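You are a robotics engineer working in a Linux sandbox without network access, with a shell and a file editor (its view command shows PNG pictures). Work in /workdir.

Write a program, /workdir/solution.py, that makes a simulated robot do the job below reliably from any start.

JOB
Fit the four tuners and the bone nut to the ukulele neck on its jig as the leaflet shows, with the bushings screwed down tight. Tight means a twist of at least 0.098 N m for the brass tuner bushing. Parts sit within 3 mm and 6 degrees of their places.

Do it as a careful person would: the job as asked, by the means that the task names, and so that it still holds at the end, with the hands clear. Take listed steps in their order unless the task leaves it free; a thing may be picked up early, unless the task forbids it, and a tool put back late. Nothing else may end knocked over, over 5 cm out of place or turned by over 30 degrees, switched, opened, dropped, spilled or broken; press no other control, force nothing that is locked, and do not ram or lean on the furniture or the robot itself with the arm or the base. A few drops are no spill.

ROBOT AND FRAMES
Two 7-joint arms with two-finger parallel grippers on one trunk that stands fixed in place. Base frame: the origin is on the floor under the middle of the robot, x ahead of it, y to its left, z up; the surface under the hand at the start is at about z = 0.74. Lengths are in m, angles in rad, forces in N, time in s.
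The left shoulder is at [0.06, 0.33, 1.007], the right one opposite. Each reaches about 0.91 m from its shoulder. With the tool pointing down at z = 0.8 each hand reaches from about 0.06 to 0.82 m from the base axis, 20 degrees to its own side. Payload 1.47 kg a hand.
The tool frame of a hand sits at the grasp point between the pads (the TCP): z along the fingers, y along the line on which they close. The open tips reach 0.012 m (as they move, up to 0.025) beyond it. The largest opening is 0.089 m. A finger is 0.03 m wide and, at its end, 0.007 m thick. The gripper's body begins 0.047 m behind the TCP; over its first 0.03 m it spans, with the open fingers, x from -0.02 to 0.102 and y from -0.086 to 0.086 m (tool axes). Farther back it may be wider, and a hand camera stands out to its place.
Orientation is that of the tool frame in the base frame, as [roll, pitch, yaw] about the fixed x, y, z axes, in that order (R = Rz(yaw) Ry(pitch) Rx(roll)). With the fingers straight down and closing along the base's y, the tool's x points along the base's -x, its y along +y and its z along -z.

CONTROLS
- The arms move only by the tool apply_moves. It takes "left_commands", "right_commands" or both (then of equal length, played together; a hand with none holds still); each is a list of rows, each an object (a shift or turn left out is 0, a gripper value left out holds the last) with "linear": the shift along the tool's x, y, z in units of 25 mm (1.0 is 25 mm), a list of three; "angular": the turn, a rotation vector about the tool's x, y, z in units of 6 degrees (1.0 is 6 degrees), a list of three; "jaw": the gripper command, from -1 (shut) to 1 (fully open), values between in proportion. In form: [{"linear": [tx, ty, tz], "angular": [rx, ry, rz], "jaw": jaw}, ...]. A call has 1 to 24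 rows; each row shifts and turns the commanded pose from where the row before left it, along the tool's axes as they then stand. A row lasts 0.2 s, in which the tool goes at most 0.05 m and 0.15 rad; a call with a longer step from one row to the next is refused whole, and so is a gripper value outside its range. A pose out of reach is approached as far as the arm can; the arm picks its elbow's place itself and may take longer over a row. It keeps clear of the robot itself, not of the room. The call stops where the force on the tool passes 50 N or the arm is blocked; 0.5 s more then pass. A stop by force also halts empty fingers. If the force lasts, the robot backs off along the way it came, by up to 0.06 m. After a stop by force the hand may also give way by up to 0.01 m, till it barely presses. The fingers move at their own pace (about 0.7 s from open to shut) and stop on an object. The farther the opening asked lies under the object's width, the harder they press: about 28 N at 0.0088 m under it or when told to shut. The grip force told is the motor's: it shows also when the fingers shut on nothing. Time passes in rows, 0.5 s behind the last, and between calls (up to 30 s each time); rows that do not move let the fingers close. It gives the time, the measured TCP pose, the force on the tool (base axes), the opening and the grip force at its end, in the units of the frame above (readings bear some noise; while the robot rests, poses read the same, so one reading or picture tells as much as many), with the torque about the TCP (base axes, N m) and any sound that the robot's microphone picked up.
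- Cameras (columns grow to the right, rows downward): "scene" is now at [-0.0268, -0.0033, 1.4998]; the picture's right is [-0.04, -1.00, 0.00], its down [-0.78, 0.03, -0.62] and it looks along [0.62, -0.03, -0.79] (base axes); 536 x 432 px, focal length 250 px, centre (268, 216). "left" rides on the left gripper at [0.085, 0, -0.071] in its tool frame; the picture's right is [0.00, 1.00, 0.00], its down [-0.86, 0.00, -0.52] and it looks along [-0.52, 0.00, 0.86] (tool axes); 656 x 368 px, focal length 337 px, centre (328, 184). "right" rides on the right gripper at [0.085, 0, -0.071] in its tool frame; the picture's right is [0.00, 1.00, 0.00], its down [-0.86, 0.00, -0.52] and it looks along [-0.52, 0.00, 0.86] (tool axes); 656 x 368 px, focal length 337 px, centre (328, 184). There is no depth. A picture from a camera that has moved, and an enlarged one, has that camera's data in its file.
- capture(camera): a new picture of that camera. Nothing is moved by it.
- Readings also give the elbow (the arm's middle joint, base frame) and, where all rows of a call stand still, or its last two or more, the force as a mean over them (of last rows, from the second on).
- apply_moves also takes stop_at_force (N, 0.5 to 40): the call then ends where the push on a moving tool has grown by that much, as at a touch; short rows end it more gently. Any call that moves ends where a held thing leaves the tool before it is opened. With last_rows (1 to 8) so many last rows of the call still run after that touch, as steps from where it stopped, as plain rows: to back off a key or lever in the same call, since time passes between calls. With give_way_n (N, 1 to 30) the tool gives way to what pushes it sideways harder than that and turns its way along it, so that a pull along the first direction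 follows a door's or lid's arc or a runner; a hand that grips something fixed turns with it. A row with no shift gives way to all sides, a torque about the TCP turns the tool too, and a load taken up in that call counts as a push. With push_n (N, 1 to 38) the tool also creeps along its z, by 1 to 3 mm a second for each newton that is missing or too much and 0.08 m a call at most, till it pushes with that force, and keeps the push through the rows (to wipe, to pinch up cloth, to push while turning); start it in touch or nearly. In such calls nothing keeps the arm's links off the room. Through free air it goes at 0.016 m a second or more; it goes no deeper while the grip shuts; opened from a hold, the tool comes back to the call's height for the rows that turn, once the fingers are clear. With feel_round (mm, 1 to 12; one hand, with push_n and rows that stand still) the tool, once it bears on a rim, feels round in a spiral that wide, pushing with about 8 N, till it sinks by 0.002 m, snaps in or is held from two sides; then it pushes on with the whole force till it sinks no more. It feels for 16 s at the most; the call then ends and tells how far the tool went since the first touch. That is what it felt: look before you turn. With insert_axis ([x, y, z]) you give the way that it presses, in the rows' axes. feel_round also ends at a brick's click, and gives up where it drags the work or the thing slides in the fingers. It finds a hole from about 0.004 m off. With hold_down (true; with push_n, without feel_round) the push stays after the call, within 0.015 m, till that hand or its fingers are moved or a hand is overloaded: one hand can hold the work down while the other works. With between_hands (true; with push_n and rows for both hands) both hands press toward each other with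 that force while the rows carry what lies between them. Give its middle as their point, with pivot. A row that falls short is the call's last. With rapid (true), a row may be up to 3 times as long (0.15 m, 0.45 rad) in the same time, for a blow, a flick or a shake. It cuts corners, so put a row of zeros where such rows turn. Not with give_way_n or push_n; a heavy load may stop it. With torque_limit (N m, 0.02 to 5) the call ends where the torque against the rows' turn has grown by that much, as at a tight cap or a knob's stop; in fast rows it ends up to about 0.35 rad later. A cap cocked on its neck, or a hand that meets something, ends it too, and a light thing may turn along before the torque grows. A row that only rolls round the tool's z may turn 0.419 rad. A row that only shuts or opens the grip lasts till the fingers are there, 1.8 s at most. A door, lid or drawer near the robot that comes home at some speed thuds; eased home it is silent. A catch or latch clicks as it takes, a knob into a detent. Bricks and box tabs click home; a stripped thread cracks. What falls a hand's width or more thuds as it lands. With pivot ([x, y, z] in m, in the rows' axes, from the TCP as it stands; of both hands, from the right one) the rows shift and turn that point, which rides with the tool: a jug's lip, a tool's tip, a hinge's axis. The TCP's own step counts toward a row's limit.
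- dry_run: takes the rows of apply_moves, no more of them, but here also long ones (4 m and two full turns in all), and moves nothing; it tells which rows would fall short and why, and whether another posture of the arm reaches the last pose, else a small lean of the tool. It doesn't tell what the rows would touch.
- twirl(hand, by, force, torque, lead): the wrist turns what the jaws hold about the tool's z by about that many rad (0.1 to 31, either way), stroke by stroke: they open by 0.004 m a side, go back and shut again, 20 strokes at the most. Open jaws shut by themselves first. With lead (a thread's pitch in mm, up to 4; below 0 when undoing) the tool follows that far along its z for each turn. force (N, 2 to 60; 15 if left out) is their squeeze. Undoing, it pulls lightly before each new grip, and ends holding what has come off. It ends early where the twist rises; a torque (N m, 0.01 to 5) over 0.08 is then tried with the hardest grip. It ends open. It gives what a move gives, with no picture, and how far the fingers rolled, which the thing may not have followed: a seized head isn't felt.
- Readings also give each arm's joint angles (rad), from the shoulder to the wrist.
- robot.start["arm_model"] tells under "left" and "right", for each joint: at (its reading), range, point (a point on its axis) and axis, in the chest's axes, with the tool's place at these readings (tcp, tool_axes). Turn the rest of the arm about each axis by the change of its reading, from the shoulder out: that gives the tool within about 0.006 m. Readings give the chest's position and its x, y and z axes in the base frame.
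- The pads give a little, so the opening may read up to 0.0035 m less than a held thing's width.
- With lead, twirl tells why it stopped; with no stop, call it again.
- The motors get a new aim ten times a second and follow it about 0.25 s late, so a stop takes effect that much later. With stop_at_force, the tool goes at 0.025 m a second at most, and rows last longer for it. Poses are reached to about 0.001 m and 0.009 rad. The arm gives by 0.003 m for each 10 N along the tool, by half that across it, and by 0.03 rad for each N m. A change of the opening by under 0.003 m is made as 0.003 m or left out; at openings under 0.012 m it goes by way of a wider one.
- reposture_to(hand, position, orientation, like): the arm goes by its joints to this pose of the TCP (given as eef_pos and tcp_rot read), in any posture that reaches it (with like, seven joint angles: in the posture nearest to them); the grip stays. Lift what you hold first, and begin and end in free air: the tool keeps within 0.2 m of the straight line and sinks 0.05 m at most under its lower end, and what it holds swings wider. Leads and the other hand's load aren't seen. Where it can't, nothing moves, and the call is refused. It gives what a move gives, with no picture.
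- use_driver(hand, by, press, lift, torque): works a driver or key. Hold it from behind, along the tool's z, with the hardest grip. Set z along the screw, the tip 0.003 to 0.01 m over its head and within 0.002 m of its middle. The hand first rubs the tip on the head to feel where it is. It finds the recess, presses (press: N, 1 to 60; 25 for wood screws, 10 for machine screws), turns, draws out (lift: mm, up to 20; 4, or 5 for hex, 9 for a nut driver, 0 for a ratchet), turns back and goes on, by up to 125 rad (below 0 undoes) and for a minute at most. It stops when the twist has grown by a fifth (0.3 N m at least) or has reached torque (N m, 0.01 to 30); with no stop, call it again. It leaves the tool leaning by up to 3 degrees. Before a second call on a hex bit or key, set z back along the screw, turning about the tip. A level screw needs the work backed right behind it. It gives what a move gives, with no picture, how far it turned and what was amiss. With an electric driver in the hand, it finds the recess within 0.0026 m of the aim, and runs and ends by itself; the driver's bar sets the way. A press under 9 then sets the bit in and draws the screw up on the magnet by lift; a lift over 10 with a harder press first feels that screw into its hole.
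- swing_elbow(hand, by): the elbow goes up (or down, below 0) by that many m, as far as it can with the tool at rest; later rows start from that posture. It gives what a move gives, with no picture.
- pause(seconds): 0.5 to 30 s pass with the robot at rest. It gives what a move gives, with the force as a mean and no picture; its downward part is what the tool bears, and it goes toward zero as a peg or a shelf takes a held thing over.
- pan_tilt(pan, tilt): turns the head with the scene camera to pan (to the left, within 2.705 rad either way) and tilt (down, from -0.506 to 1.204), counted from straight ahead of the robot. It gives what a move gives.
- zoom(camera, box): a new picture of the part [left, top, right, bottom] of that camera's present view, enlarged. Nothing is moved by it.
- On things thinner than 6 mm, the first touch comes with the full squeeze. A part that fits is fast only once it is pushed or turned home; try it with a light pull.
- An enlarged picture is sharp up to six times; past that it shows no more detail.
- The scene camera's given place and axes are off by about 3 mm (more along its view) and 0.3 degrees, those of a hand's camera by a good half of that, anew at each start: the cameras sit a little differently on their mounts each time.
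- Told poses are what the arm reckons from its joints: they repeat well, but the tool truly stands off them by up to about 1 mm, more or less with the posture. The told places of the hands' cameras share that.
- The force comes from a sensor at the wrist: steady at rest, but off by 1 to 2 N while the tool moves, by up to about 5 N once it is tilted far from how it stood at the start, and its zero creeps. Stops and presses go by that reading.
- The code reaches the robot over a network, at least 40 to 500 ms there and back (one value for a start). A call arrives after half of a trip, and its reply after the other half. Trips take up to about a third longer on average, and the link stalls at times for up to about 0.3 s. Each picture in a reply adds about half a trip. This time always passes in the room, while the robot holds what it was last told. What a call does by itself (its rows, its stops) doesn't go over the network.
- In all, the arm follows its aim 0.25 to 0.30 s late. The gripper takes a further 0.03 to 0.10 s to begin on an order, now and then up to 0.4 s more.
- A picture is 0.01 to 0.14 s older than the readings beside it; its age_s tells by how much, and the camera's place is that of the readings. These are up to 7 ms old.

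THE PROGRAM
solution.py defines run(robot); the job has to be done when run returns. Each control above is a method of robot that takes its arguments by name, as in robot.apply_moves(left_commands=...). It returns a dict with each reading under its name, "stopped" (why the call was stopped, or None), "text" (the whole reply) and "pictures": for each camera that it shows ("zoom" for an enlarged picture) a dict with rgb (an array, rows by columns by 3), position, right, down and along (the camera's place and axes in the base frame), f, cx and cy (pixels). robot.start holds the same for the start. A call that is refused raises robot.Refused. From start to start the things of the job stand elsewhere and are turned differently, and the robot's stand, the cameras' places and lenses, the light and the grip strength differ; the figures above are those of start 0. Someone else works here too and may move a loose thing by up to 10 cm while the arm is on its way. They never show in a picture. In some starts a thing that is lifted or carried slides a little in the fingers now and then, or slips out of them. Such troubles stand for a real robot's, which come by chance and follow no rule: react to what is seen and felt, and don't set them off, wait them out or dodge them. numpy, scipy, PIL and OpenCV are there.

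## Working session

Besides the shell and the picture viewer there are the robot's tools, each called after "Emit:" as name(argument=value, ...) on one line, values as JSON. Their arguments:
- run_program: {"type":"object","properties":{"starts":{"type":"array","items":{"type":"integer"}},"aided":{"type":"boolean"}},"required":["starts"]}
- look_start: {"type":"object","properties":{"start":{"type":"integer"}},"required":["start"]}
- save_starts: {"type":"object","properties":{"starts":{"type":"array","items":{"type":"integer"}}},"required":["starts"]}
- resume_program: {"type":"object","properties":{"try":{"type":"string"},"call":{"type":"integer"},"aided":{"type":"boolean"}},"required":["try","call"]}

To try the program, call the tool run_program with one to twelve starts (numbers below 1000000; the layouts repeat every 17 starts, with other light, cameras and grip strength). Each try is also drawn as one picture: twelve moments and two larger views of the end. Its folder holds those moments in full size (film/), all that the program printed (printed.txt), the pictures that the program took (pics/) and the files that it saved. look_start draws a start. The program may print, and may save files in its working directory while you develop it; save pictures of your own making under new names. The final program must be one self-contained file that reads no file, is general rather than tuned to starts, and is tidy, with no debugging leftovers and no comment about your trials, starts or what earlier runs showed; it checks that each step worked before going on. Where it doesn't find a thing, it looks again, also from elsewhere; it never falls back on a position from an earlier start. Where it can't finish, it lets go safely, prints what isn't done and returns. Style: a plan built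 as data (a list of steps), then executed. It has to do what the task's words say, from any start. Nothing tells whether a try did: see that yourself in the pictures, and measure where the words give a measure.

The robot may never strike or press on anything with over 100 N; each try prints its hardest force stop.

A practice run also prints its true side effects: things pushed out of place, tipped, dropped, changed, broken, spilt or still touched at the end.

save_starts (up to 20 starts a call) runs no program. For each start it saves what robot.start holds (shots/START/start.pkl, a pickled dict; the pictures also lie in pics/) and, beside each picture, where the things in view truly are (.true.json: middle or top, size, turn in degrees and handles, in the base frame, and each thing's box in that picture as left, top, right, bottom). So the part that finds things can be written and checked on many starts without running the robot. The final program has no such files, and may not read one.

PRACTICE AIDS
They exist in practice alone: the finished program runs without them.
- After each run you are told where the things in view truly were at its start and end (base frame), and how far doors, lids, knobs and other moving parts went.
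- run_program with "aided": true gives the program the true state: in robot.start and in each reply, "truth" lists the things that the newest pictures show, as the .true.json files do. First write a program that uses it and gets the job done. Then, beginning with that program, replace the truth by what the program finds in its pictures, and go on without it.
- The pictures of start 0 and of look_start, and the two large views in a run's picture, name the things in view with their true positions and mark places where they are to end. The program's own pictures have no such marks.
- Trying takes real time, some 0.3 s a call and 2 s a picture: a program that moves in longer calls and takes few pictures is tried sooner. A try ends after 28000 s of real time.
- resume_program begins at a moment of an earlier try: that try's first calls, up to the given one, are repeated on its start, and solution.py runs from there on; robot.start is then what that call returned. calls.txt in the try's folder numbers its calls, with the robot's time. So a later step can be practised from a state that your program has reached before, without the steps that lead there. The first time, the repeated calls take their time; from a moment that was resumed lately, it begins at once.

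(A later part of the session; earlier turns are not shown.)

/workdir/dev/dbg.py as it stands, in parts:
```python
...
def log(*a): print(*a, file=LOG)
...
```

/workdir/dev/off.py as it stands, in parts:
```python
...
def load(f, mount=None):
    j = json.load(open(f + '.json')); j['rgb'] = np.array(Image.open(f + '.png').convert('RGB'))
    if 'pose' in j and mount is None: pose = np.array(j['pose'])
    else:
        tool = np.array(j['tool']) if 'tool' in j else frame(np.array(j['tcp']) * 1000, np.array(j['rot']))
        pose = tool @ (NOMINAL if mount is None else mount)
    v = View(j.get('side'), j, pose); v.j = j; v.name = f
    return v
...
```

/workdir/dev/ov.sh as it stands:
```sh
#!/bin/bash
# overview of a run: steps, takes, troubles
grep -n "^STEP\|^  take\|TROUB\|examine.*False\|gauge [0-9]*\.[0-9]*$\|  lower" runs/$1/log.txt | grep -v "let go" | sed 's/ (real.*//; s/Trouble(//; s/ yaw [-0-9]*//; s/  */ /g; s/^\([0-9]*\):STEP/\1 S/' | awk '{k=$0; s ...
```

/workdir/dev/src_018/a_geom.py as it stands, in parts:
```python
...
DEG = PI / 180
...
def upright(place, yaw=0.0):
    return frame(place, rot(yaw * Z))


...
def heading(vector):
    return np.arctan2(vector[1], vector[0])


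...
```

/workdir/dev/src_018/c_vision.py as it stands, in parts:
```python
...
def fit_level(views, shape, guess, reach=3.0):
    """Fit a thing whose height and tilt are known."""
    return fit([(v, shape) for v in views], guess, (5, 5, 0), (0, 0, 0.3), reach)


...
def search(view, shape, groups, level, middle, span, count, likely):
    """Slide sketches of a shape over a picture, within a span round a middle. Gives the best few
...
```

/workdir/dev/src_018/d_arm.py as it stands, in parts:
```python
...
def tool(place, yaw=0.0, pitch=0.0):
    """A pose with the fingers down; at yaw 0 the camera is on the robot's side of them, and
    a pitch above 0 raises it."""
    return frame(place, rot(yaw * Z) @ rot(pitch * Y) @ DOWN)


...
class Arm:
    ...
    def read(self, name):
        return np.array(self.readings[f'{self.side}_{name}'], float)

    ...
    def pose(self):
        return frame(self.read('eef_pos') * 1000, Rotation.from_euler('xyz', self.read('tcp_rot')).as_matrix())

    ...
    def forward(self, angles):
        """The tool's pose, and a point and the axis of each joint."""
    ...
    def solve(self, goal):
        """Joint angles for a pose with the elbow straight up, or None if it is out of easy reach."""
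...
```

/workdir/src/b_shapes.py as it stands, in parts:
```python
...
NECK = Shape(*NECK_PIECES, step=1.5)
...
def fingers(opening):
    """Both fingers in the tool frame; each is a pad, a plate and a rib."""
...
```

View /workdir/runs/019_start69/film.png

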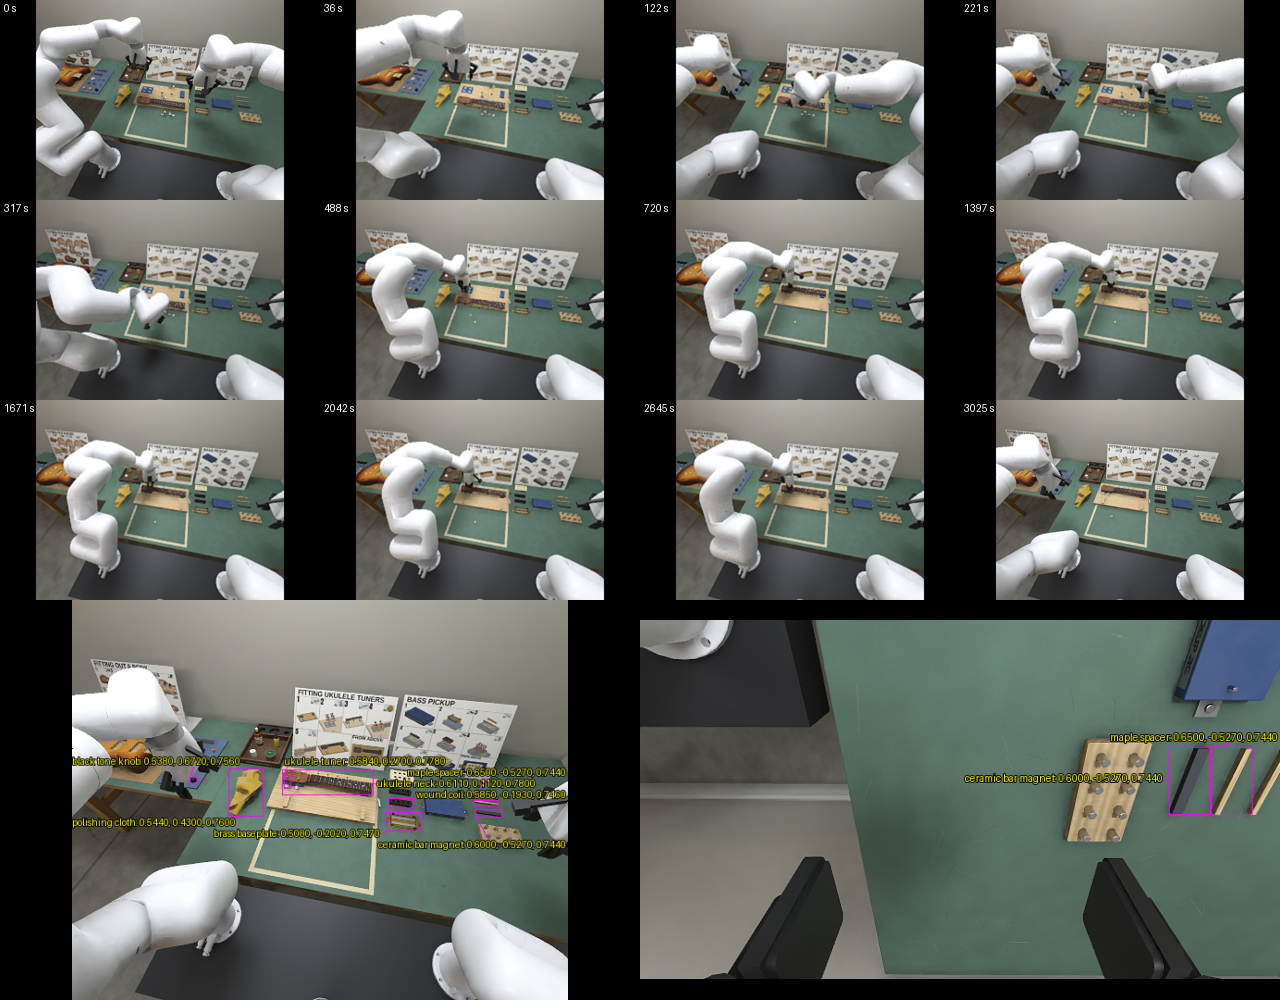

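```bash
cd /workdir; dev/ov.sh 019_start69 | sed -n '/put bushing 1/,/TROUB/p' | cut -c1-100; grep "twirl" runs/019_start69/log.txt | sed "s/.*'by'://; s/, 'torque': 0.2}//; s/ yaw.* e / /; s/ F \[.*\]//" | cut -c1-130; tail -3 runs/019_start69/calls.txt | cut -c1-300; grep -h "stop_at_force': 3}.*lean [5-7][0-9]" runs/01[789]*/log.txt | sed "s/ e \[.*//; s/{.*}//"; sed -n 1,40p dev/k1.py | cut -c1-160 | head -30
```

```text
424 S put bushing 1 on its post
425: take bushing [385.9 163.2 740. ] tilt 0 by left cost 8.2 w 12 o 20 lean 0 off -2 bite 2.5 then 
452: lower 13.1 [-0.5,0.0,13.1,-0.3,-0.7,0.4]
461: lower -0.1 [0.3,0.1,-0.1,-0.2,-0.7,0.4]
464 S screw bushing 1 tight
471: gauge 12.26
537: gauge 8.14
538 S screw bushing 1 tight
545: gauge 8.35
610: gauge 8.32
611 S screw bushing 1 tight
618: gauge 8.09
688: gauge 8.63
689 S put bushing 2 on its post
690: take bushing [702.6 -34.3 740. ] tilt 0 by right cost 8.9 w 15 o 23 lean 0 off 6 bite 3.2 then 
722: take bushing [385.7 163.7 740. ] tilt 0 by left cost 8.0 w 12 o 20 lean 0 off 0 bite 2.5 then N
745: lower 0.2 [0.3,0.4,0.2,0.9,-1.0,0.0]
748 S screw bushing 2 tight
755: gauge 12.39
787: gauge 8.34
788 S put bushing 3 on its post
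789: take bushing [340.4 122.5 740. ] tilt 0 by left cost 8.0 w 12 o 20 lean 0 off 0 bite 2.5 then N
813: lower -0.1 [-0.1,-0.5,-0.1,-1.1,1.2,-0.1]
816 S screw bushing 3 tight
823: gauge 12.38
897: gauge 8.40
898 S put bushing 4 on its post
899: take bushing [ 655.9 -114.9 751.6] tilt 178 by right cost 70.9 w 15 o 23 lean 2 off -10 bite 4.
919: TROUBLE 'the right arm was stopped: stopped in row 18 (right hand): the arm was blocked (forear
 13.0, 'lead': 0.8 at [632.4 224.1 812.2] [ 1.3  1.7 -1.4] w 19.2 
 13.0, 'lead': 0.8 at [633.1 223.8 810.8] [ 0.6  0.5 -1.4] w 19.2 
 8.0, 'lead': 0.8 at [632.9 223.4 809.9] [ 0.6  0.5 -0. ] w 19.2 
 8.0, 'lead': 0.1 at [632.7 223.8 809.9] [0.2 0.5 0.1] w 19.2 the twist at the wrist rose to the torque asked for
 8.0, 'lead': 0.1 at [632.3 224.1 810.5] [0.5 0.9 0.9] w 19.2 
 8.0, 'lead': 0.1 at [632.1 223.5 809.2] [-0.4  0.2 -0.6] w 21.6 the twist at the wrist rose to the torque asked for
 8.0, 'lead': 0.1 at [632.6 223.5 809.7] [0.3 0.1 0.2] w 19.6 
 8.0, 'lead': 0.1 at [632.4 223.8 809.8] [-0.1  0.6 -0.2] w 20.4 the twist at the wrist rose to the torque asked for
 8.0, 'lead': 0.1 at [632.5 224.  810.9] [-0.2  0.7  1.1] w 19.6 
 8.0, 'lead': 0.1 at [632.5 223.  809.9] [-0.  -0.3  0.1] w 20.4 the twist at the wrist rose to the torque asked for
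 8.0, 'lead': 0.1 at [632.1 224.2 810. ] [-1.2  0.3  0.1] w 19.2 the twist at the wrist rose to the torque asked for
 8.0, 'lead': 0.1 at [632.5 224.3 810.8] [-0.2  0.4  1. ] w 21.2 
 8.0, 'lead': 0.1 at [632.3 223.7 809.6] [-0.4 -0.2 -0.2] w 19.2 the twist at the wrist rose to the torque asked for
 8.0, 'lead': 0.1 at [631.9 223.4 810.2] [-0.8 -0.5  0.4] w 19.2 
 8.0, 'lead': 0.1 at [632.9 223.6 810.5] [0.2 0.2 0.5] w 19.6 the twist at the wrist rose to the torque asked for
 8.0, 'lead': 0.1 at [633.1 223.  809.6] [ 0.1 -1.6  0. ] w 19.2 
 8.0, 'lead': 0.1 at [632.6 223.  809.9] [-0.1 -0.9  0.1] w 19.6 the twist at the wrist rose to the torque asked for
 8.0, 'lead': 0.1 at [632.3 224.2 810.7] [-0.1  1.   0.8] w 20.4 
 8.0, 'lead': 0.1 at [632.8 223.6 811.1] [ 0.1 -0.3  1.3] w 19.2 
 8.0, 'lead': 0.1 at [632.3 223.6 811.5] [-0.5 -0.2  0.8] w 19.2 
 8.0, 'lead': 0.1 at [632.5 223.6 810.3] [ 0.1  0.4 -0.5] w 19.2 
 8.0, 'lead': 0.1 at [632.7 223.6 808.9] [ 0.8  0.3 -0.7] w 20.0 the twist at the wrist rose to the torque asked for
 8.0, 'lead': 0.1 at [632.3 224.  811.1] [-0.3  0.5  1. ] w 21.6 
 8.0, 'lead': 0.1 at [632.2 223.3 811.1] [-0.7 -0.4  0.8] w 20.0 the twist at the wrist rose to the torque asked for
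 8.0, 'lead': 0.1 at [632.2 223.7 809.1] [-0.4  0.5 -0.4] w 21.2 
 8.0, 'lead': 0.1 at [632.3 224.2 809.6] [0.1 0.7 0. ] w 20.0 the twist at the wrist rose to the torque asked for
 8.0, 'lead': 0.1 at [632.2 223.4 809.1] [-0.4  0.4 -0.9] w 21.2 
 8.0, 'lead': 0.1 at [632.7 223.8 810.6] [0.2 0.3 0.8] w 19.6 
 8.0, 'lead': 0.1 at [632.3 223.6 809.8] [-0.2  0.1  0. ] w 19.2 the twist at the wrist rose to the torque asked for
 8.0, 'lead': 0.1 at [632.2 223.7 810.4] [-0.3  0.2  0.6] w 19.2 the twist at the wrist rose to the torque asked for
 13.0, 'lead': 0.8 at [632.5 269.9 812.8] [-0.7  0.9 -1.2] w 19.2 
 13.0, 'lead': 0.8 at [631.8 268.8 810.8] [-1.3 -0.5 -1.7] w 19.2 
 8.0, 'lead': 0.8 at [632.7 269.8 810. ] [-0.5  0.8 -0.7] w 19.2 
 8.0, 'lead': 0.1 at [633.3 269.5 808.9] [ 0.1  0.5 -0.9] w 19.2 the twist at the wrist rose to the torque asked for
 8.0, 'lead': 0.1 at [632.6 270.1 810. ] [-0.6  1.1  0.2] w 19.2 the twist at the wrist rose to the torque asked for
 13.0, 'lead': 0.8 at [597.7 223.6 812. ] [ 0.2 -0.8 -1.4] w 19.2 
 13.0, 'lead': 0.8 at [597.3 223.3 812.1] [-0.6 -1.   0.1] w 19.2 
 8.0, 'lead': 0.8 at [597.3 223.8 810.5] [-0.2 -0.3 -0.8] w 19.2 
 8.0, 'lead': 0.1 at [597.1 223.7 810.1] [-0.8 -0.5 -0.4] w 20.0 it turns too hard, or the strokes slip, at about 0.17 N m
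 8.0, 'lead': 0.1 at [597.2 224.  810. ] [-1.  -0.1  0.3] w 20.4 the twist at the wrist rose to the torque asked for
 8.0, 'lead': 0.1 at [597.2 223.9 810.5] [-0.6 -0.3  0.7] w 19.2 
 8.0, 'lead': 0.1 at [597.8 224.2 809.2] [-0.1 -0.  -0.3] w 21.6 the twist at the wrist rose to the torque asked for
 8.0, 'lead': 0.1 at [597.3 223.4 810.1] [-0.4 -0.8  0.3] w 20.0 
 8.0, 'lead': 0.1 at [597.4 223.4 810.4] [-0.4 -0.1  0.4] w 20.4 the twist at the wrist rose to the torque asked for
 8.0, 'lead': 0.1 at [597.6 223.5 808.9] [-0.2  0.1 -0.8] w 19.2 the twist at the wrist rose to the torque asked for
730 3016.4 s apply_moves
731 3020.4 s apply_moves
732 3024.9 s reposture_to
   !#446 r apply  at [398.6 -34.5 783.2] yaw 120 lean 70
   !#733 l apply  at [375.3  -1.3 765. ] yaw -120 lean 70
   !#757 l apply  at [378.1   2.7 767.1] yaw -120 lean 55
   !#782 l apply  at [389.1  20.  767.7] yaw 60 lean 50
   !#353 r apply  at [403.5 -40.3 781.4] yaw 120 lean 70
   !#356 r apply  at [380.  -57.7 763.8] yaw 120 lean 70
   !#854 r apply  at [385.2  44.3 763.3] yaw -90 lean 70
   !#606 r apply  at [494.4  58.6 767.9] yaw -30 lean 60
   !#630 r apply  at [484.   45.  763.9] yaw -90 lean 70
   !#720 r apply  at [487.8  46.7 769.3] yaw -89 lean 71
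   !#744 r apply  at [485.7  45.2 763.2] yaw -90 lean 70
   !#580 r apply  at [434.1  45.1 765.8] yaw -90 lean 70
   !#710 r apply  at [436.3  -4.  763.8] yaw -90 lean 70
   !#339 l apply  at [394.5 -26.3 783.7] yaw -120 lean 70
   !#700 l apply  at [435.2  95.7 763.6] yaw -90 lean 70
   !#723 l apply  at [435.2  95.8 763.8] yaw -90 lean 70
   !#597 r apply  at [384.3  47.1 765.5] yaw -90 lean 70
   !#624 l apply  at [378.3  51.7 767.3] yaw -120 lean 55
   !#647 l apply  at [377.6  51.5 767.1] yaw -120 lean 55
   !#670 l apply  at [378.4  51.4 767. ] yaw -120 lean 55
   !#694 l apply  at [378.5  51.4 766.5] yaw -120 lean 55
   !#717 l apply  at [377.9  51.  766.5] yaw -120 lean 55
   !#741 l apply  at [378.4  50.2 766.8] yaw -120 lean 55
   !#765 l apply  at [374.7  44.7 763.1] yaw -120 lean 70
"""kinematic mock: python3 dev/k1.py layouts..  (V=1 for detail)"""
exec(open('/workdir/dev/off.py').read())
import os; V=os.environ.get('V')
KS=dict(tuner=TUNER_KIND,bushing=BUSHING_KIND,nut=NUT_KIND,neck=NECK_KIND)
class R:
    class Refused(Exception): pass
def put(arm,pose):
    rd=arm.readings; rd[arm.side+'_eef_pos']=pose[:3,3]/1000; rd[arm.side+'_tcp_rot']=Rotation.from_matrix(pose[:3,:3]).as_euler('xyz')
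    a=arm.solve(pose)
    if a is not None: rd[arm.side+'_joint angles']=a
S={}
def call(self,name,**k):
    S['calls']+=1; self.parked,self.still=False,name=='pause'
    if name=='apply_moves':
        rows=k[self.side+'_commands']
        for r in rows:
            assert norm(r['linear'])*25<50 and norm(r['angular'])*6*DEG<.15,r
        put(self,self.aim)
        if 'jaw' in rows[-1]: self.readings[self.side+'_grip_width']=(S['w'] if rows[-1]['jaw']<-.99 else (rows[-1]['jaw']+1)*44.5)/1000
    if name=='reposture_to': put(self,frame(np.multiply(k['position'],1000),Rotation.from_euler('xyz',k['orientation']).as_matrix()))
    return {'stopped':'torque' if name=='twirl' else None}
class FV:
    def __init__(s): s.covers=[]; s.own=[]
    def shows(s,*a): return True
def look(self,*a): S['pics']+=1; self.rest(); return FV()
Arm.call,Arm.look,Arm.calibrate=call,look,lambda s:True
def fit(sights,guess,*a,**k): return Match(guess,.8,.8,100)
def survey(self):
    if self.jig is None:
        self.jig,self.clutter,ts=S['lay']; self.things=[Thing(KS[k],p) for k,p in ts]
```

```bash
cd /workdir; cat > dev/j1.py <<'EOF'
exec(open('/workdir/dev/off.py').read())
np.set_printoptions(suppress=True,precision=2,linewidth=170)
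class R: pass
r=R(); r.start=pickle.load(open('shots/1/start.pkl','rb'))
A={s:Arm(r,s,dict(r.start)) for s in ('left','right')}
if __name__=='__main__':
  for s,p,y,pt in [('right',(383.7,145.6,780.7),-90,70),('right',(384,146,764),-90,70),('right',(385,44,763),-90,70),('right',(484,45,764),-90,70),('right',(380,-58,764),120,70),('left',(435,95,764),-90,70),('left',(375,45,763),-120,70)]:
    a=A[s].solve(tool(p,y*DEG,pt*DEG)); P=A[s].forward(a)[1]
    print(s,p,y,a,P[3:].round().tolist())
  print(A['right'].limits.T)
EOF
python3 dev/j1.py; sed -n 905,920p runs/019_start69/log.txt | cut -c1-120; ls runs/019_start69/film
```

```text
right (383.7, 145.6, 780.7) -90 [ 0.73  0.58  0.    2.19  2.15  0.99 -2.81] [[212.0, -193.0, 1223.0], [359.0, -62.0, 933.0], [359.0, -62.0, 933.0], [384.0, 5.0, 832.0]]
right (384, 146, 764) -90 [ 0.73  0.63  0.    2.17  2.16  1.01 -2.84] [[221.0, -187.0, 1213.0], [361.0, -61.0, 917.0], [361.0, -61.0, 917.0], [384.0, 5.0, 815.0]]
right (385, 44, 763) -90 [ 0.5   0.54  0.    2.37  1.98  1.12 -2.91] [[231.0, -237.0, 1232.0], [368.0, -163.0, 917.0], [368.0, -163.0, 917.0], [385.0, -97.0, 814.0]]
right (484, 45, 764) -90 [ 0.4   0.68  0.    2.07  1.81  1.1  -2.74] [[268.0, -242.0, 1201.0], [454.0, -163.0, 914.0], [454.0, -163.0, 914.0], [484.0, -96.0, 815.0]]
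right (380, -58, 764) 120 [ 1.16  0.78  0.    1.86 -0.86  1.54  2.74] [[158.0, -106.0, 1177.0], [250.0, 107.0, 914.0], [250.0, 107.0, 914.0], [310.0, 64.0, 815.0]]
left (435, 95, 764) -90 [ 0.91  1.01  0.    1.41 -0.63  1.81  2.71] [[229.0, 112.0, 1119.0], [403.0, -113.0, 913.0], [403.0, -113.0, 913.0], [435.0, -46.0, 815.0]]
left (375, 45, 763) -120 [ 1.18  0.81  0.    1.81 -0.84  1.56  2.73] [[154.0, 100.0, 1171.0], [245.0, -120.0, 913.0], [245.0, -120.0, 913.0], [305.0, -77.0, 814.0]]
[[-3.05 -2.02 -3.05 -0.05 -3.05 -1.66 -3.05]
 [ 3.05  2.06  3.05  3.16  3.05  3.11  3.05]]
      pic p094
    fit take p094 0.83 n255 d[-0.4,0.2,-0.0,0.1,0.0,-2.5] -> [ 656.4 -114.7  751.6] yaw -178 tilt 178
      #710 r apply  at [ 657.6 -124.1  818.3] yaw 82 lean 2 e [0.1 0.5 1. ] w 22.8 F [ 0.7  0.1 -1.7] 
      #711 r apply  at [ 656.  -124.   782.1] yaw 82 lean 2 e [-0.1  0.3  1.5] w 22.8 F [ 0.9  0.1 -1.5] 
      #712 r pause  at [ 656.  -124.1  782.3] yaw 82 lean 2 e [-0.1  0.2  1.7] w 22.8 F [ 0.9 -0.1 -1.7] 
      #713 r apply  at [ 656.3 -124.8  780. ] yaw 82 lean 2 e [ 0.1 -0.2  1. ] w 22.8 F [ 0.5  0.  -1.5] 
      #714 r pause  at [ 656.3 -124.7  780.1] yaw 82 lean 2 e [ 0.1 -0.1  1.1] w 22.8 F [ 0.8  0.2 -1.5] 
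      #715 r apply  at [ 656.1 -123.6  781.2] yaw 82 lean 2 e [0.1 0.6 1.7] w 22.8 F [ 0.5 -0.3 -1.7] 
   !#716 r apply {'stop_at_force': 6} at [ 655.8 -123.5  767.4] yaw 82 lean 2 e [0.3 0.7 1.2] w 22.8 F [ 0.4  0.  -1.4] 
      #717 r pause  at [ 655.8 -123.7  767.4] yaw 82 lean 2 e [0.3 0.5 1.2] w 22.8 F [ 0.6  0.  -1.5] 
      #718 r apply  at [ 655.8 -123.7  767.3] yaw 82 lean 2 e [0.3 0.5 1.1] w 14.0 F [ 0.5 -0.1 -1.4] 
      #719 r apply  at [ 655.8 -124.1  792.4] yaw 82 lean 2 e [0.3 0.1 1.2] w 14.0 F [ 0.6 -0.1 -2.2] 
      #720 r apply  at [492.2  37.3 845.8] yaw -165 lean 42 e [-0.4 -0.   1.3] w 14.0 F [ 0.9  0.3 -1.4] 
   !#721 r apply  at [383.7 145.6 780.7] yaw -90 lean 70 e [-0.3  0.6  6.6] w 14.0 F [ 0.5 -0.5 -1.4] stopped in row 18 
  TROUBLE Trouble('the right arm was stopped: stopped in row 18 (right hand): the arm was blocked (forearm on something 
  state 1
00_0s.png
01_36s.png
02_122s.png
03_221s.png
04_317s.png
05_488s.png
06_720s.png
07_1397s.png
08_1671s.png
09_2042s.png
10_2645s.png
11_3025s.png
```

```bash
cd /workdir; cat > dev/y1.py <<'EOF'
"""neck yaw through the bushing steps"""
exec(open('/workdir/dev/off.py').read())
import re
for run in sys.argv[1:]:
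    txt=open(f'runs/{run}/log.txt').read(); L=txt.splitlines()
    m=[l for l in L if 'fit lay_neck' in l and re.search(r' 770\.4\]',l)][-1]
    g=re.search(r'-> \[(.*?)\] yaw (\S+)',m); neck=upright(np.array(g[1].split(),float),0)
    out=[]
    pics=re.search(r'(p\d+),(p\d+)',m).groups(); groups=[pics]; last=[]
    for l in L:
        if 'pic p' in l: last=(last+[l.split()[-1]])[-2:]
        if l.startswith('  gauge'): groups.append(tuple(last))
        if 'fit sits' in l and tuple(last) not in groups: groups.append(tuple(last))
    for gp in groups:
        vs=[load(f'runs/{run}/{n}') for n in gp]
        for v in vs: v.own=[(fingers(v.j['width']),np.array(v.j['tool']))]
        f=fit_level(vs,NECK,neck,2); f=fit_level(vs,NECK,f.pose,1); out.append(f"{heading(f.pose[:3,0])/DEG:.1f}")
    print(run,' '.join(out))
EOF
python3 dev/y1.py 018_start{54,60,68,81} 019_start{69,70,72,73,78,79,80,84}
```

```text
018_start54 0.4 0.3 -0.9 -1.2 -0.3 -0.1 -0.5 -0.2 -1.4 -0.3
018_start60 0.1 0.2 -1.6 -1.7 -1.6 -0.9 -1.1 -0.7 -0.7 -0.9
018_start68 -0.1 -0.7 -2.3 -1.9 -1.2 -0.9 -0.8 -0.9 -1.3 -0.8
018_start81 0.3 0.1 -1.1 -1.0 -1.1 -0.7 -0.9 -0.4 -0.2 -0.6
019_start69 -0.1 -0.3 -2.2 -2.1 -1.8 -1.7 -2.4 -2.0 -1.7 -1.3 -1.4
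019_start70 0.9 0.2 -0.7 -0.5 -0.2 -0.2 -0.1 0.0 0.3 -0.3
019_start72 -0.1 -0.1 -0.8 -1.0 -0.4 -0.1 -0.3 0.4 0.3 -0.4
019_start73 -0.2 -0.3 -1.3 -1.5 -0.8 -0.6 -0.4 -0.8 -0.2 -0.6
019_start78 0.1 0.2 -0.9 -1.0 -0.9 -0.5 -0.3 -0.2 -0.1 0.0
019_start79 0.4 0.2 -1.3 -1.3 -0.6 -0.3 -0.2 0.2 0.0 -0.6
019_start80 0.0 -0.1 -1.3 -1.7 -1.7 -1.0 -1.0 -1.1 -0.8 -0.8
019_start84 -0.0 -0.2 -1.6 -1.5 -1.3 -0.8 -0.9 -0.7 -0.7 -1.0
```

```bash
cd /workdir; for s in 78 80; do dev/ov.sh 019_start$s | sed -n '/stand the nut/,$p' | cut -c1-110 | sed 's/^[0-9]*: lower//' | tr '\n' ' ' | sed 's/\([0-9]*: t\|[0-9]*: TR\)/\n\1/g'; echo;  sed -n '/STEP stand the nut/,$p' runs/019_start$s/log.txt | grep "fit aim_at\|fit refit\|fit sits" | cut -c1-140; done; dev/ov.sh 019_start84 | sed -n '/put bushing 4/,/screw/p' | cut -c1-130; grep -h "fit refit_jig" runs/01[89]*/log.txt | awk '{printf "%s/%s ", $4,$5}'; grep "fit look_over" runs/019_start78/log.txt | cut -c1-130 | head -30
```

```text
950 S stand the nut in its slot 
951: take nut [ 579.7 -257.8 751.1] tilt 38 by right cost 7.5 w 6 o 14 lean 36 off -0 bite 4.7 then [ 0. 29.16 
982: take nut [433.4 10.8 740. ] tilt 0 by right cost 9.8 w 6 o 14 lean 0 off 0 bite 1.7 then None  7.7 [0.2,0.6,7.7,0.5,0.0,-0.1]  5.0 [0.1,-0.5,5.0,0.5,0.0,-0.1]  7.8 [-0.6,0.4,7.8,0.5,-0.1,-0.1]  5.0 [1.1,-0.6,5.0,0.5,-0.1,-0.1]  7.8 [0.3,0.4,7.8,0.5,-0.1,-0.1]  5.1 [0.6,-0.2,5.1,0.5,-0.1,-0.1]  4.8 [-0.8,-0.5,4.8,0.5,0.0,-0.1]  5.0 [-1.1,-0.0,5.0,0.5,0.0,-0.1]  5.1 [-0.2,-0.5,5.1,0.4,0.2,-0.1]  7.9 [-0.8,0.5,7.9,0.4,0.2,-0.1]  7.7 [-0.3,-0.3,7.7,0.4,0.2,-0.1]  4.6 [-0.6,-0.2,4.6,0.4,0.2,-0.1] 
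1104: TROUBLE 'the nut would not go in') 1106 S have the hands empty 1122 S stand the nut in its slot 
1123: take nut [435.1 11.8 740. ] tilt 0 by right cost 9.8 w 6 o 14 lean 0 off -0 bite 1.7 then None  4.5 [-0.3,-0.2,4.5,-0.2,0.6,-0.2]  1.5 [-0.7,0.3,1.5,-0.2,0.5,-0.2] 1173 S look the work over 1211 S draw the hands back 
    fit aim_at p118 0.80 n100 d[0.5,0.5,-0.0,0.4,0.4,-1.0] -> [665.9  29.8 798.2] yaw 179 tilt 1
    fit refit_jig p118 0.47 n362 d[-2.0,0.3,0.0,0.0,0.0,0.7] -> [664.   96.6 770.4] yaw 1 tilt 0
    fit aim_at p122 0.73 n100 d[0.2,0.1,0.0,-0.1,0.7,0.8] -> [664.8  31.2 797.1] yaw -179 tilt 1
    fit refit_jig p122 0.52 n384 d[-0.2,0.3,-0.0,0.0,0.0,0.1] -> [663.8  96.9 770.4] yaw 1 tilt 0
    fit sits p123,p124 0.62 n715 d[0.9,0.3,-0.0,-0.0,-0.0,-0.9] -> [664.8  97.2 770.4] yaw -0 tilt 0
    fit sits p123,p124 0.79 n352 d[0.7,-0.4,1.0,-0.1,0.0,-0.3] -> [665.3  31.5 783.6] yaw -0 tilt 0
1026 S stand the nut in its slot 
1027: take nut [434.9 189.3 740. ] tilt 0 by left cost 9.8 w 6 o 14 lean 0 off 0 bite 1.8 then None  4.5 [-0.4,-0.1,4.5,0.5,1.1,-0.1]  7.4 [0.3,0.4,7.4,0.6,1.1,-0.1]  7.3 [-0.9,0.7,7.3,0.6,1.1,-0.1]  4.2 [0.2,0.5,4.2,0.6,1.1,-0.1]  4.2 [-0.7,0.0,4.2,0.5,1.1,-0.1]  7.4 [0.3,-0.3,7.4,0.6,1.1,-0.1]  7.5 [0.2,0.2,7.5,0.6,1.1,-0.1]  4.3 [-0.7,-0.3,4.3,0.6,1.1,-0.1]  7.5 [-0.4,0.6,7.5,0.6,1.1,-0.1]  4.4 [-0.1,0.1,4.4,0.6,1.1,-0.1]  4.3 [0.0,0.3,4.3,0.5,1.1,-0.1]  4.2 [-0.3,-0.6,4.2,0.6,1.1,-0.1] 
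1148: TROUBLE 'the nut would not go in') 1150 S have the hands empty 1166 S stand the nut in its slot 
1167: take nut [433.7 111.1 740. ] tilt 0 by left cost 9.8 w 6 o 14 lean 0 off -0 bite 1.8 then None  7.3 [-0.3,-0.9,7.3,-0.1,1.9,0.1]  4.3 [0.7,-0.2,4.3,-0.1,1.9,0.0]  4.3 [0.5,0.8,4.3,-0.0,1.9,0.1]  -0.2 [0.8,0.2,-0.2,-0.0,1.9,0.1] 1234 S look the work over 1251 S draw the hands back 
    fit aim_at p130 0.80 n100 d[-0.3,-0.1,-0.0,0.5,0.8,-1.0] -> [665.8 131.7 798.3] yaw 179 tilt 1
    fit refit_jig p130 0.44 n379 d[-0.2,-0.7,0.0,0.0,-0.0,-0.4] -> [664.6 196.2 770.4] yaw -0 tilt 0
    fit aim_at p134 0.78 n108 d[-0.0,-0.0,-0.0,-0.2,1.8,0.7] -> [665.1 131.5 798.1] yaw 1 tilt 2
    fit refit_jig p134 0.63 n374 d[0.2,-0.2,-0.0,-0.0,0.0,-0.8] -> [664.8 196.1 770.4] yaw -1 tilt 0
    fit sits p135,p136 0.71 n694 d[-0.1,-0.0,0.0,-0.0,0.0,0.1] -> [664.7 196.1 770.4] yaw -1 tilt 0
    fit sits p135,p136 0.83 n316 d[0.2,-0.2,0.0,0.2,-0.0,-0.5] -> [663.9 130.6 782.6] yaw -1 tilt 0
721 S put bushing 4 on its post
722: take bushing [705.4 -60.9 751.9] tilt 176 by right cost 96.3 w 15 o 23 lean 3 off 5 bite 4.7 then [ 0. 27.39]
750: take bushing [384.5 63.7 752. ] tilt 173 by right cost 68.4 w 15 o 23 lean 0 off -10 bite 5.5 then [ 1.22 23.42]
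782: take bushing [381.5 54.9 748.8] tilt 106 by left cost 40.4 w 15 o 23 lean 3 off -11 bite 4.8 then [ 0.96 26.96]
815: take bushing [383.5 60.6 748.6] tilt 104 by left cost 41.0 w 15 o 23 lean 5 off -11 bite 4.7 then [ 0.96 26.96]
844: take bushing [383.1 63. 748.4] tilt 104 by left cost 39.4 w 15 o 23 lean 1 off -11 bite 4.8 then [ 0.96 26.97]
873: take bushing [382.9 61.5 748.4] tilt 104 by left cost 39.3 w 15 o 23 lean 1 off -11 bite 4.7 then [ 0.96 26.96]
903: TROUBLE 'the bushing could not be taken upright')
905 S put bushing 4 on its post
906: take bushing [384. 60.5 748.7] tilt 104 by left cost 40.5 w 15 o 23 lean 4 off -11 bite 4.7 then [ 0.96 26.96]
935: take bushing [382.5 61.4 748.4] tilt 104 by left cost 39.3 w 15 o 23 lean 1 off -11 bite 4.8 then [ 0.96 26.96]
965: take bushing [382.9 59.1 748.6] tilt 104 by left cost 28.4 w 15 o 23 lean 10 off -10 bite 4.0 then [ 1.22 23.42]
995: take bushing [382.4 56.9 740. ] tilt 0 by left cost 8.0 w 12 o 20 lean 0 off -0 bite 2.5 then None
1022: lower -0.4 [-0.0,-0.0,-0.4,-0.7,0.3,-0.1]
1025 S screw bushing 4 tight
0.49/n356 0.49/n283 0.62/n268 0.53/n210 0.42/n367 0.77/n346 0.75/n296 0.77/n261 0.74/n308 0.64/n364 0.74/n343 0.64/n301 0.67/n274 0.64/n222 0.64/n372 0.68/n352 0.64/n294 0.69/n279 0.63/n200 0.64/n380 0.47/n351 0.44/n296 0.54/n274 0.56/n295 0.64/n357 0.54/n298 0.59/n249 0.64/n205 0.43/n388 0.78/n348 0.63/n296 0.76/n272 0.69/n217 0.48/n345 0.67/n352 0.51/n308 0.66/n269 0.46/n230 0.63/n383 0.56/n331 0.46/n300 0.60/n258 0.46/n187 0.43/n343 0.45/n296 0.73/n261 0.30/n179 0.40/n212 0.47/n362 0.52/n384 0.77/n354 0.64/n291 0.60/n277 0.60/n217 0.58/n356 0.60/n349 0.58/n289 0.69/n272 0.48/n226 0.44/n379 0.63/n374 0.64/n334 0.55/n297 0.66/n273 0.56/n221 0.63/n395     fit look_over p125,p126 0.64 n654 d[0.4,-0.7,-0.4,0.0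,0.6,-0.2] -> [665.1  96.5 770. ] yaw -0 tilt 1
    fit look_over p125,p126 0.79 n288 d[0.5,-1.2,-0.5,0.1,0.0,-0.1] -> [665.2  30.7 782.1] yaw -0 tilt 0
    fit look_over p125,p126 0.20 n231 d[-0.4,1.5,0.4,-0.0,-0.0,-2.8] -> [681.7  75.  758.4] yaw -92 tilt 0
    fit look_over p125,p126 0.64 n465 d[-0.5,-0.6,-0.1,-0.1,-0.1,2.1] -> [682.2  73.4 778.5] yaw 41 tilt 0
    fit look_over p125,p126 0.12 n219 d[0.6,-0.7,0.4,0.2,0.1,0.8] -> [678.9 119.9 758.4] yaw -89 tilt 0
    fit look_over p125,p126 0.63 n471 d[0.2,-1.6,0.8,0.1,-0.1,0.4] -> [682.  118.6 779.4] yaw -18 tilt 0
    fit look_over p125,p126 0.43 n234 d[-0.6,-1.7,-0.6,0.1,0.0,-3.4] -> [646.9  73.5 757.4] yaw 87 tilt 0
    fit look_over p125,p126 0.64 n497 d[-0.8,-1.0,1.4,-0.2,-0.1,-0.3] -> [647.3  73.  780. ] yaw 42 tilt 0
    fit look_over p125,p126 0.18 n245 d[-0.3,-0.7,-0.7,0.1,-0.1,-2.1] -> [645.3 119.8 757.3] yaw 89 tilt 0
    fit look_over p125,p126 0.59 n454 d[-0.5,-1.3,1.0,0.1,-0.0,2.0] -> [647.1 118.9 779.6] yaw 13 tilt 0
    fit look_over p127,p128 0.19 n238 d[-0.4,0.7,-0.2,-0.0,0.0,-1.6] -> [680.8  74.9 757.8] yaw -91 tilt 0
    fit look_over p127,p128 0.12 n234 d[-0.5,0.0,0.8,-0.0,-0.1,-2.0] -> [679.6 121.1 758.8] yaw -91 tilt 0
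    fit look_over p127,p128 0.19 n218 d[-0.2,-0.6,-1.2,-0.3,-0.1,-3.7] -> [645.2 119.9 756.8] yaw 87 tilt 0
    fit look_over p129,p130 0.53 n155 d[0.8,2.3,-0.9,0.1,-0.1,-3.7] -> [682.5  73.8 757.1] yaw -93 tilt 0
    fit look_over p129,p130 0.48 n155 d[0.9,2.7,-0.5,0.1,-0.1,-3.2] -> [682.2 119.7 757.5] yaw -92 tilt 0
    fit look_over p129,p130 0.25 n294 d[-0.6,-0.1,-0.5,-0.0,0.1,-1.9] -> [644.7 119.5 757.5] yaw 89 tilt 0
```

```bash
cd /workdir && ls && ls src dev && wc -l src/*
```

```text
dev
pics
runs
shots
solution.py
src
start0
tab.py
v
dev:
build.py
c1.py
c2.py
dbg.py
e1.py
e2.py
e3.py
e4.py
e5.py
ebase.py
fing.pkl
g1.py
g2.py
g3.py
g4.py
j1.py
k0.py
k1.py
k2.py
k3.py
lay0.pkl
lay1.pkl
lay10.pkl
lay11.pkl
lay12.pkl
lay13.pkl
lay16.pkl
lay2.pkl
lay3.pkl
lay4.pkl
lay5.pkl
lay7.pkl
lg.sh
lib0.py
lib1.py
m1.py
m2.py
m3.py
m4.py
m5.py
m6.py
m7.py
map1.py
map2.py
meas.py
mont.py
mounts.pkl
n1.py
n2.py
n3.py
off.py
ov.sh
s1.py
s2.py
s3.py
s4.py
s5.py
s6.py
s7.py
s8.py
s9.py
show.py
src_018
sub.py
sv.py
t1.py
t2.py
t3.py
x13left.pkl
y1.py

src:
a_geom.py
b_shapes.py
c_vision.py
d_arm.py
e_kinds.py
f_grasp.py
g_bench.py
h_job.py
   96 src/a_geom.py
  188 src/b_shapes.py
  193 src/c_vision.py
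  191 src/d_arm.py
  300 src/e_kinds.py
  142 src/f_grasp.py
  378 src/g_bench.py
  323 src/h_job.py
 1811 total
```

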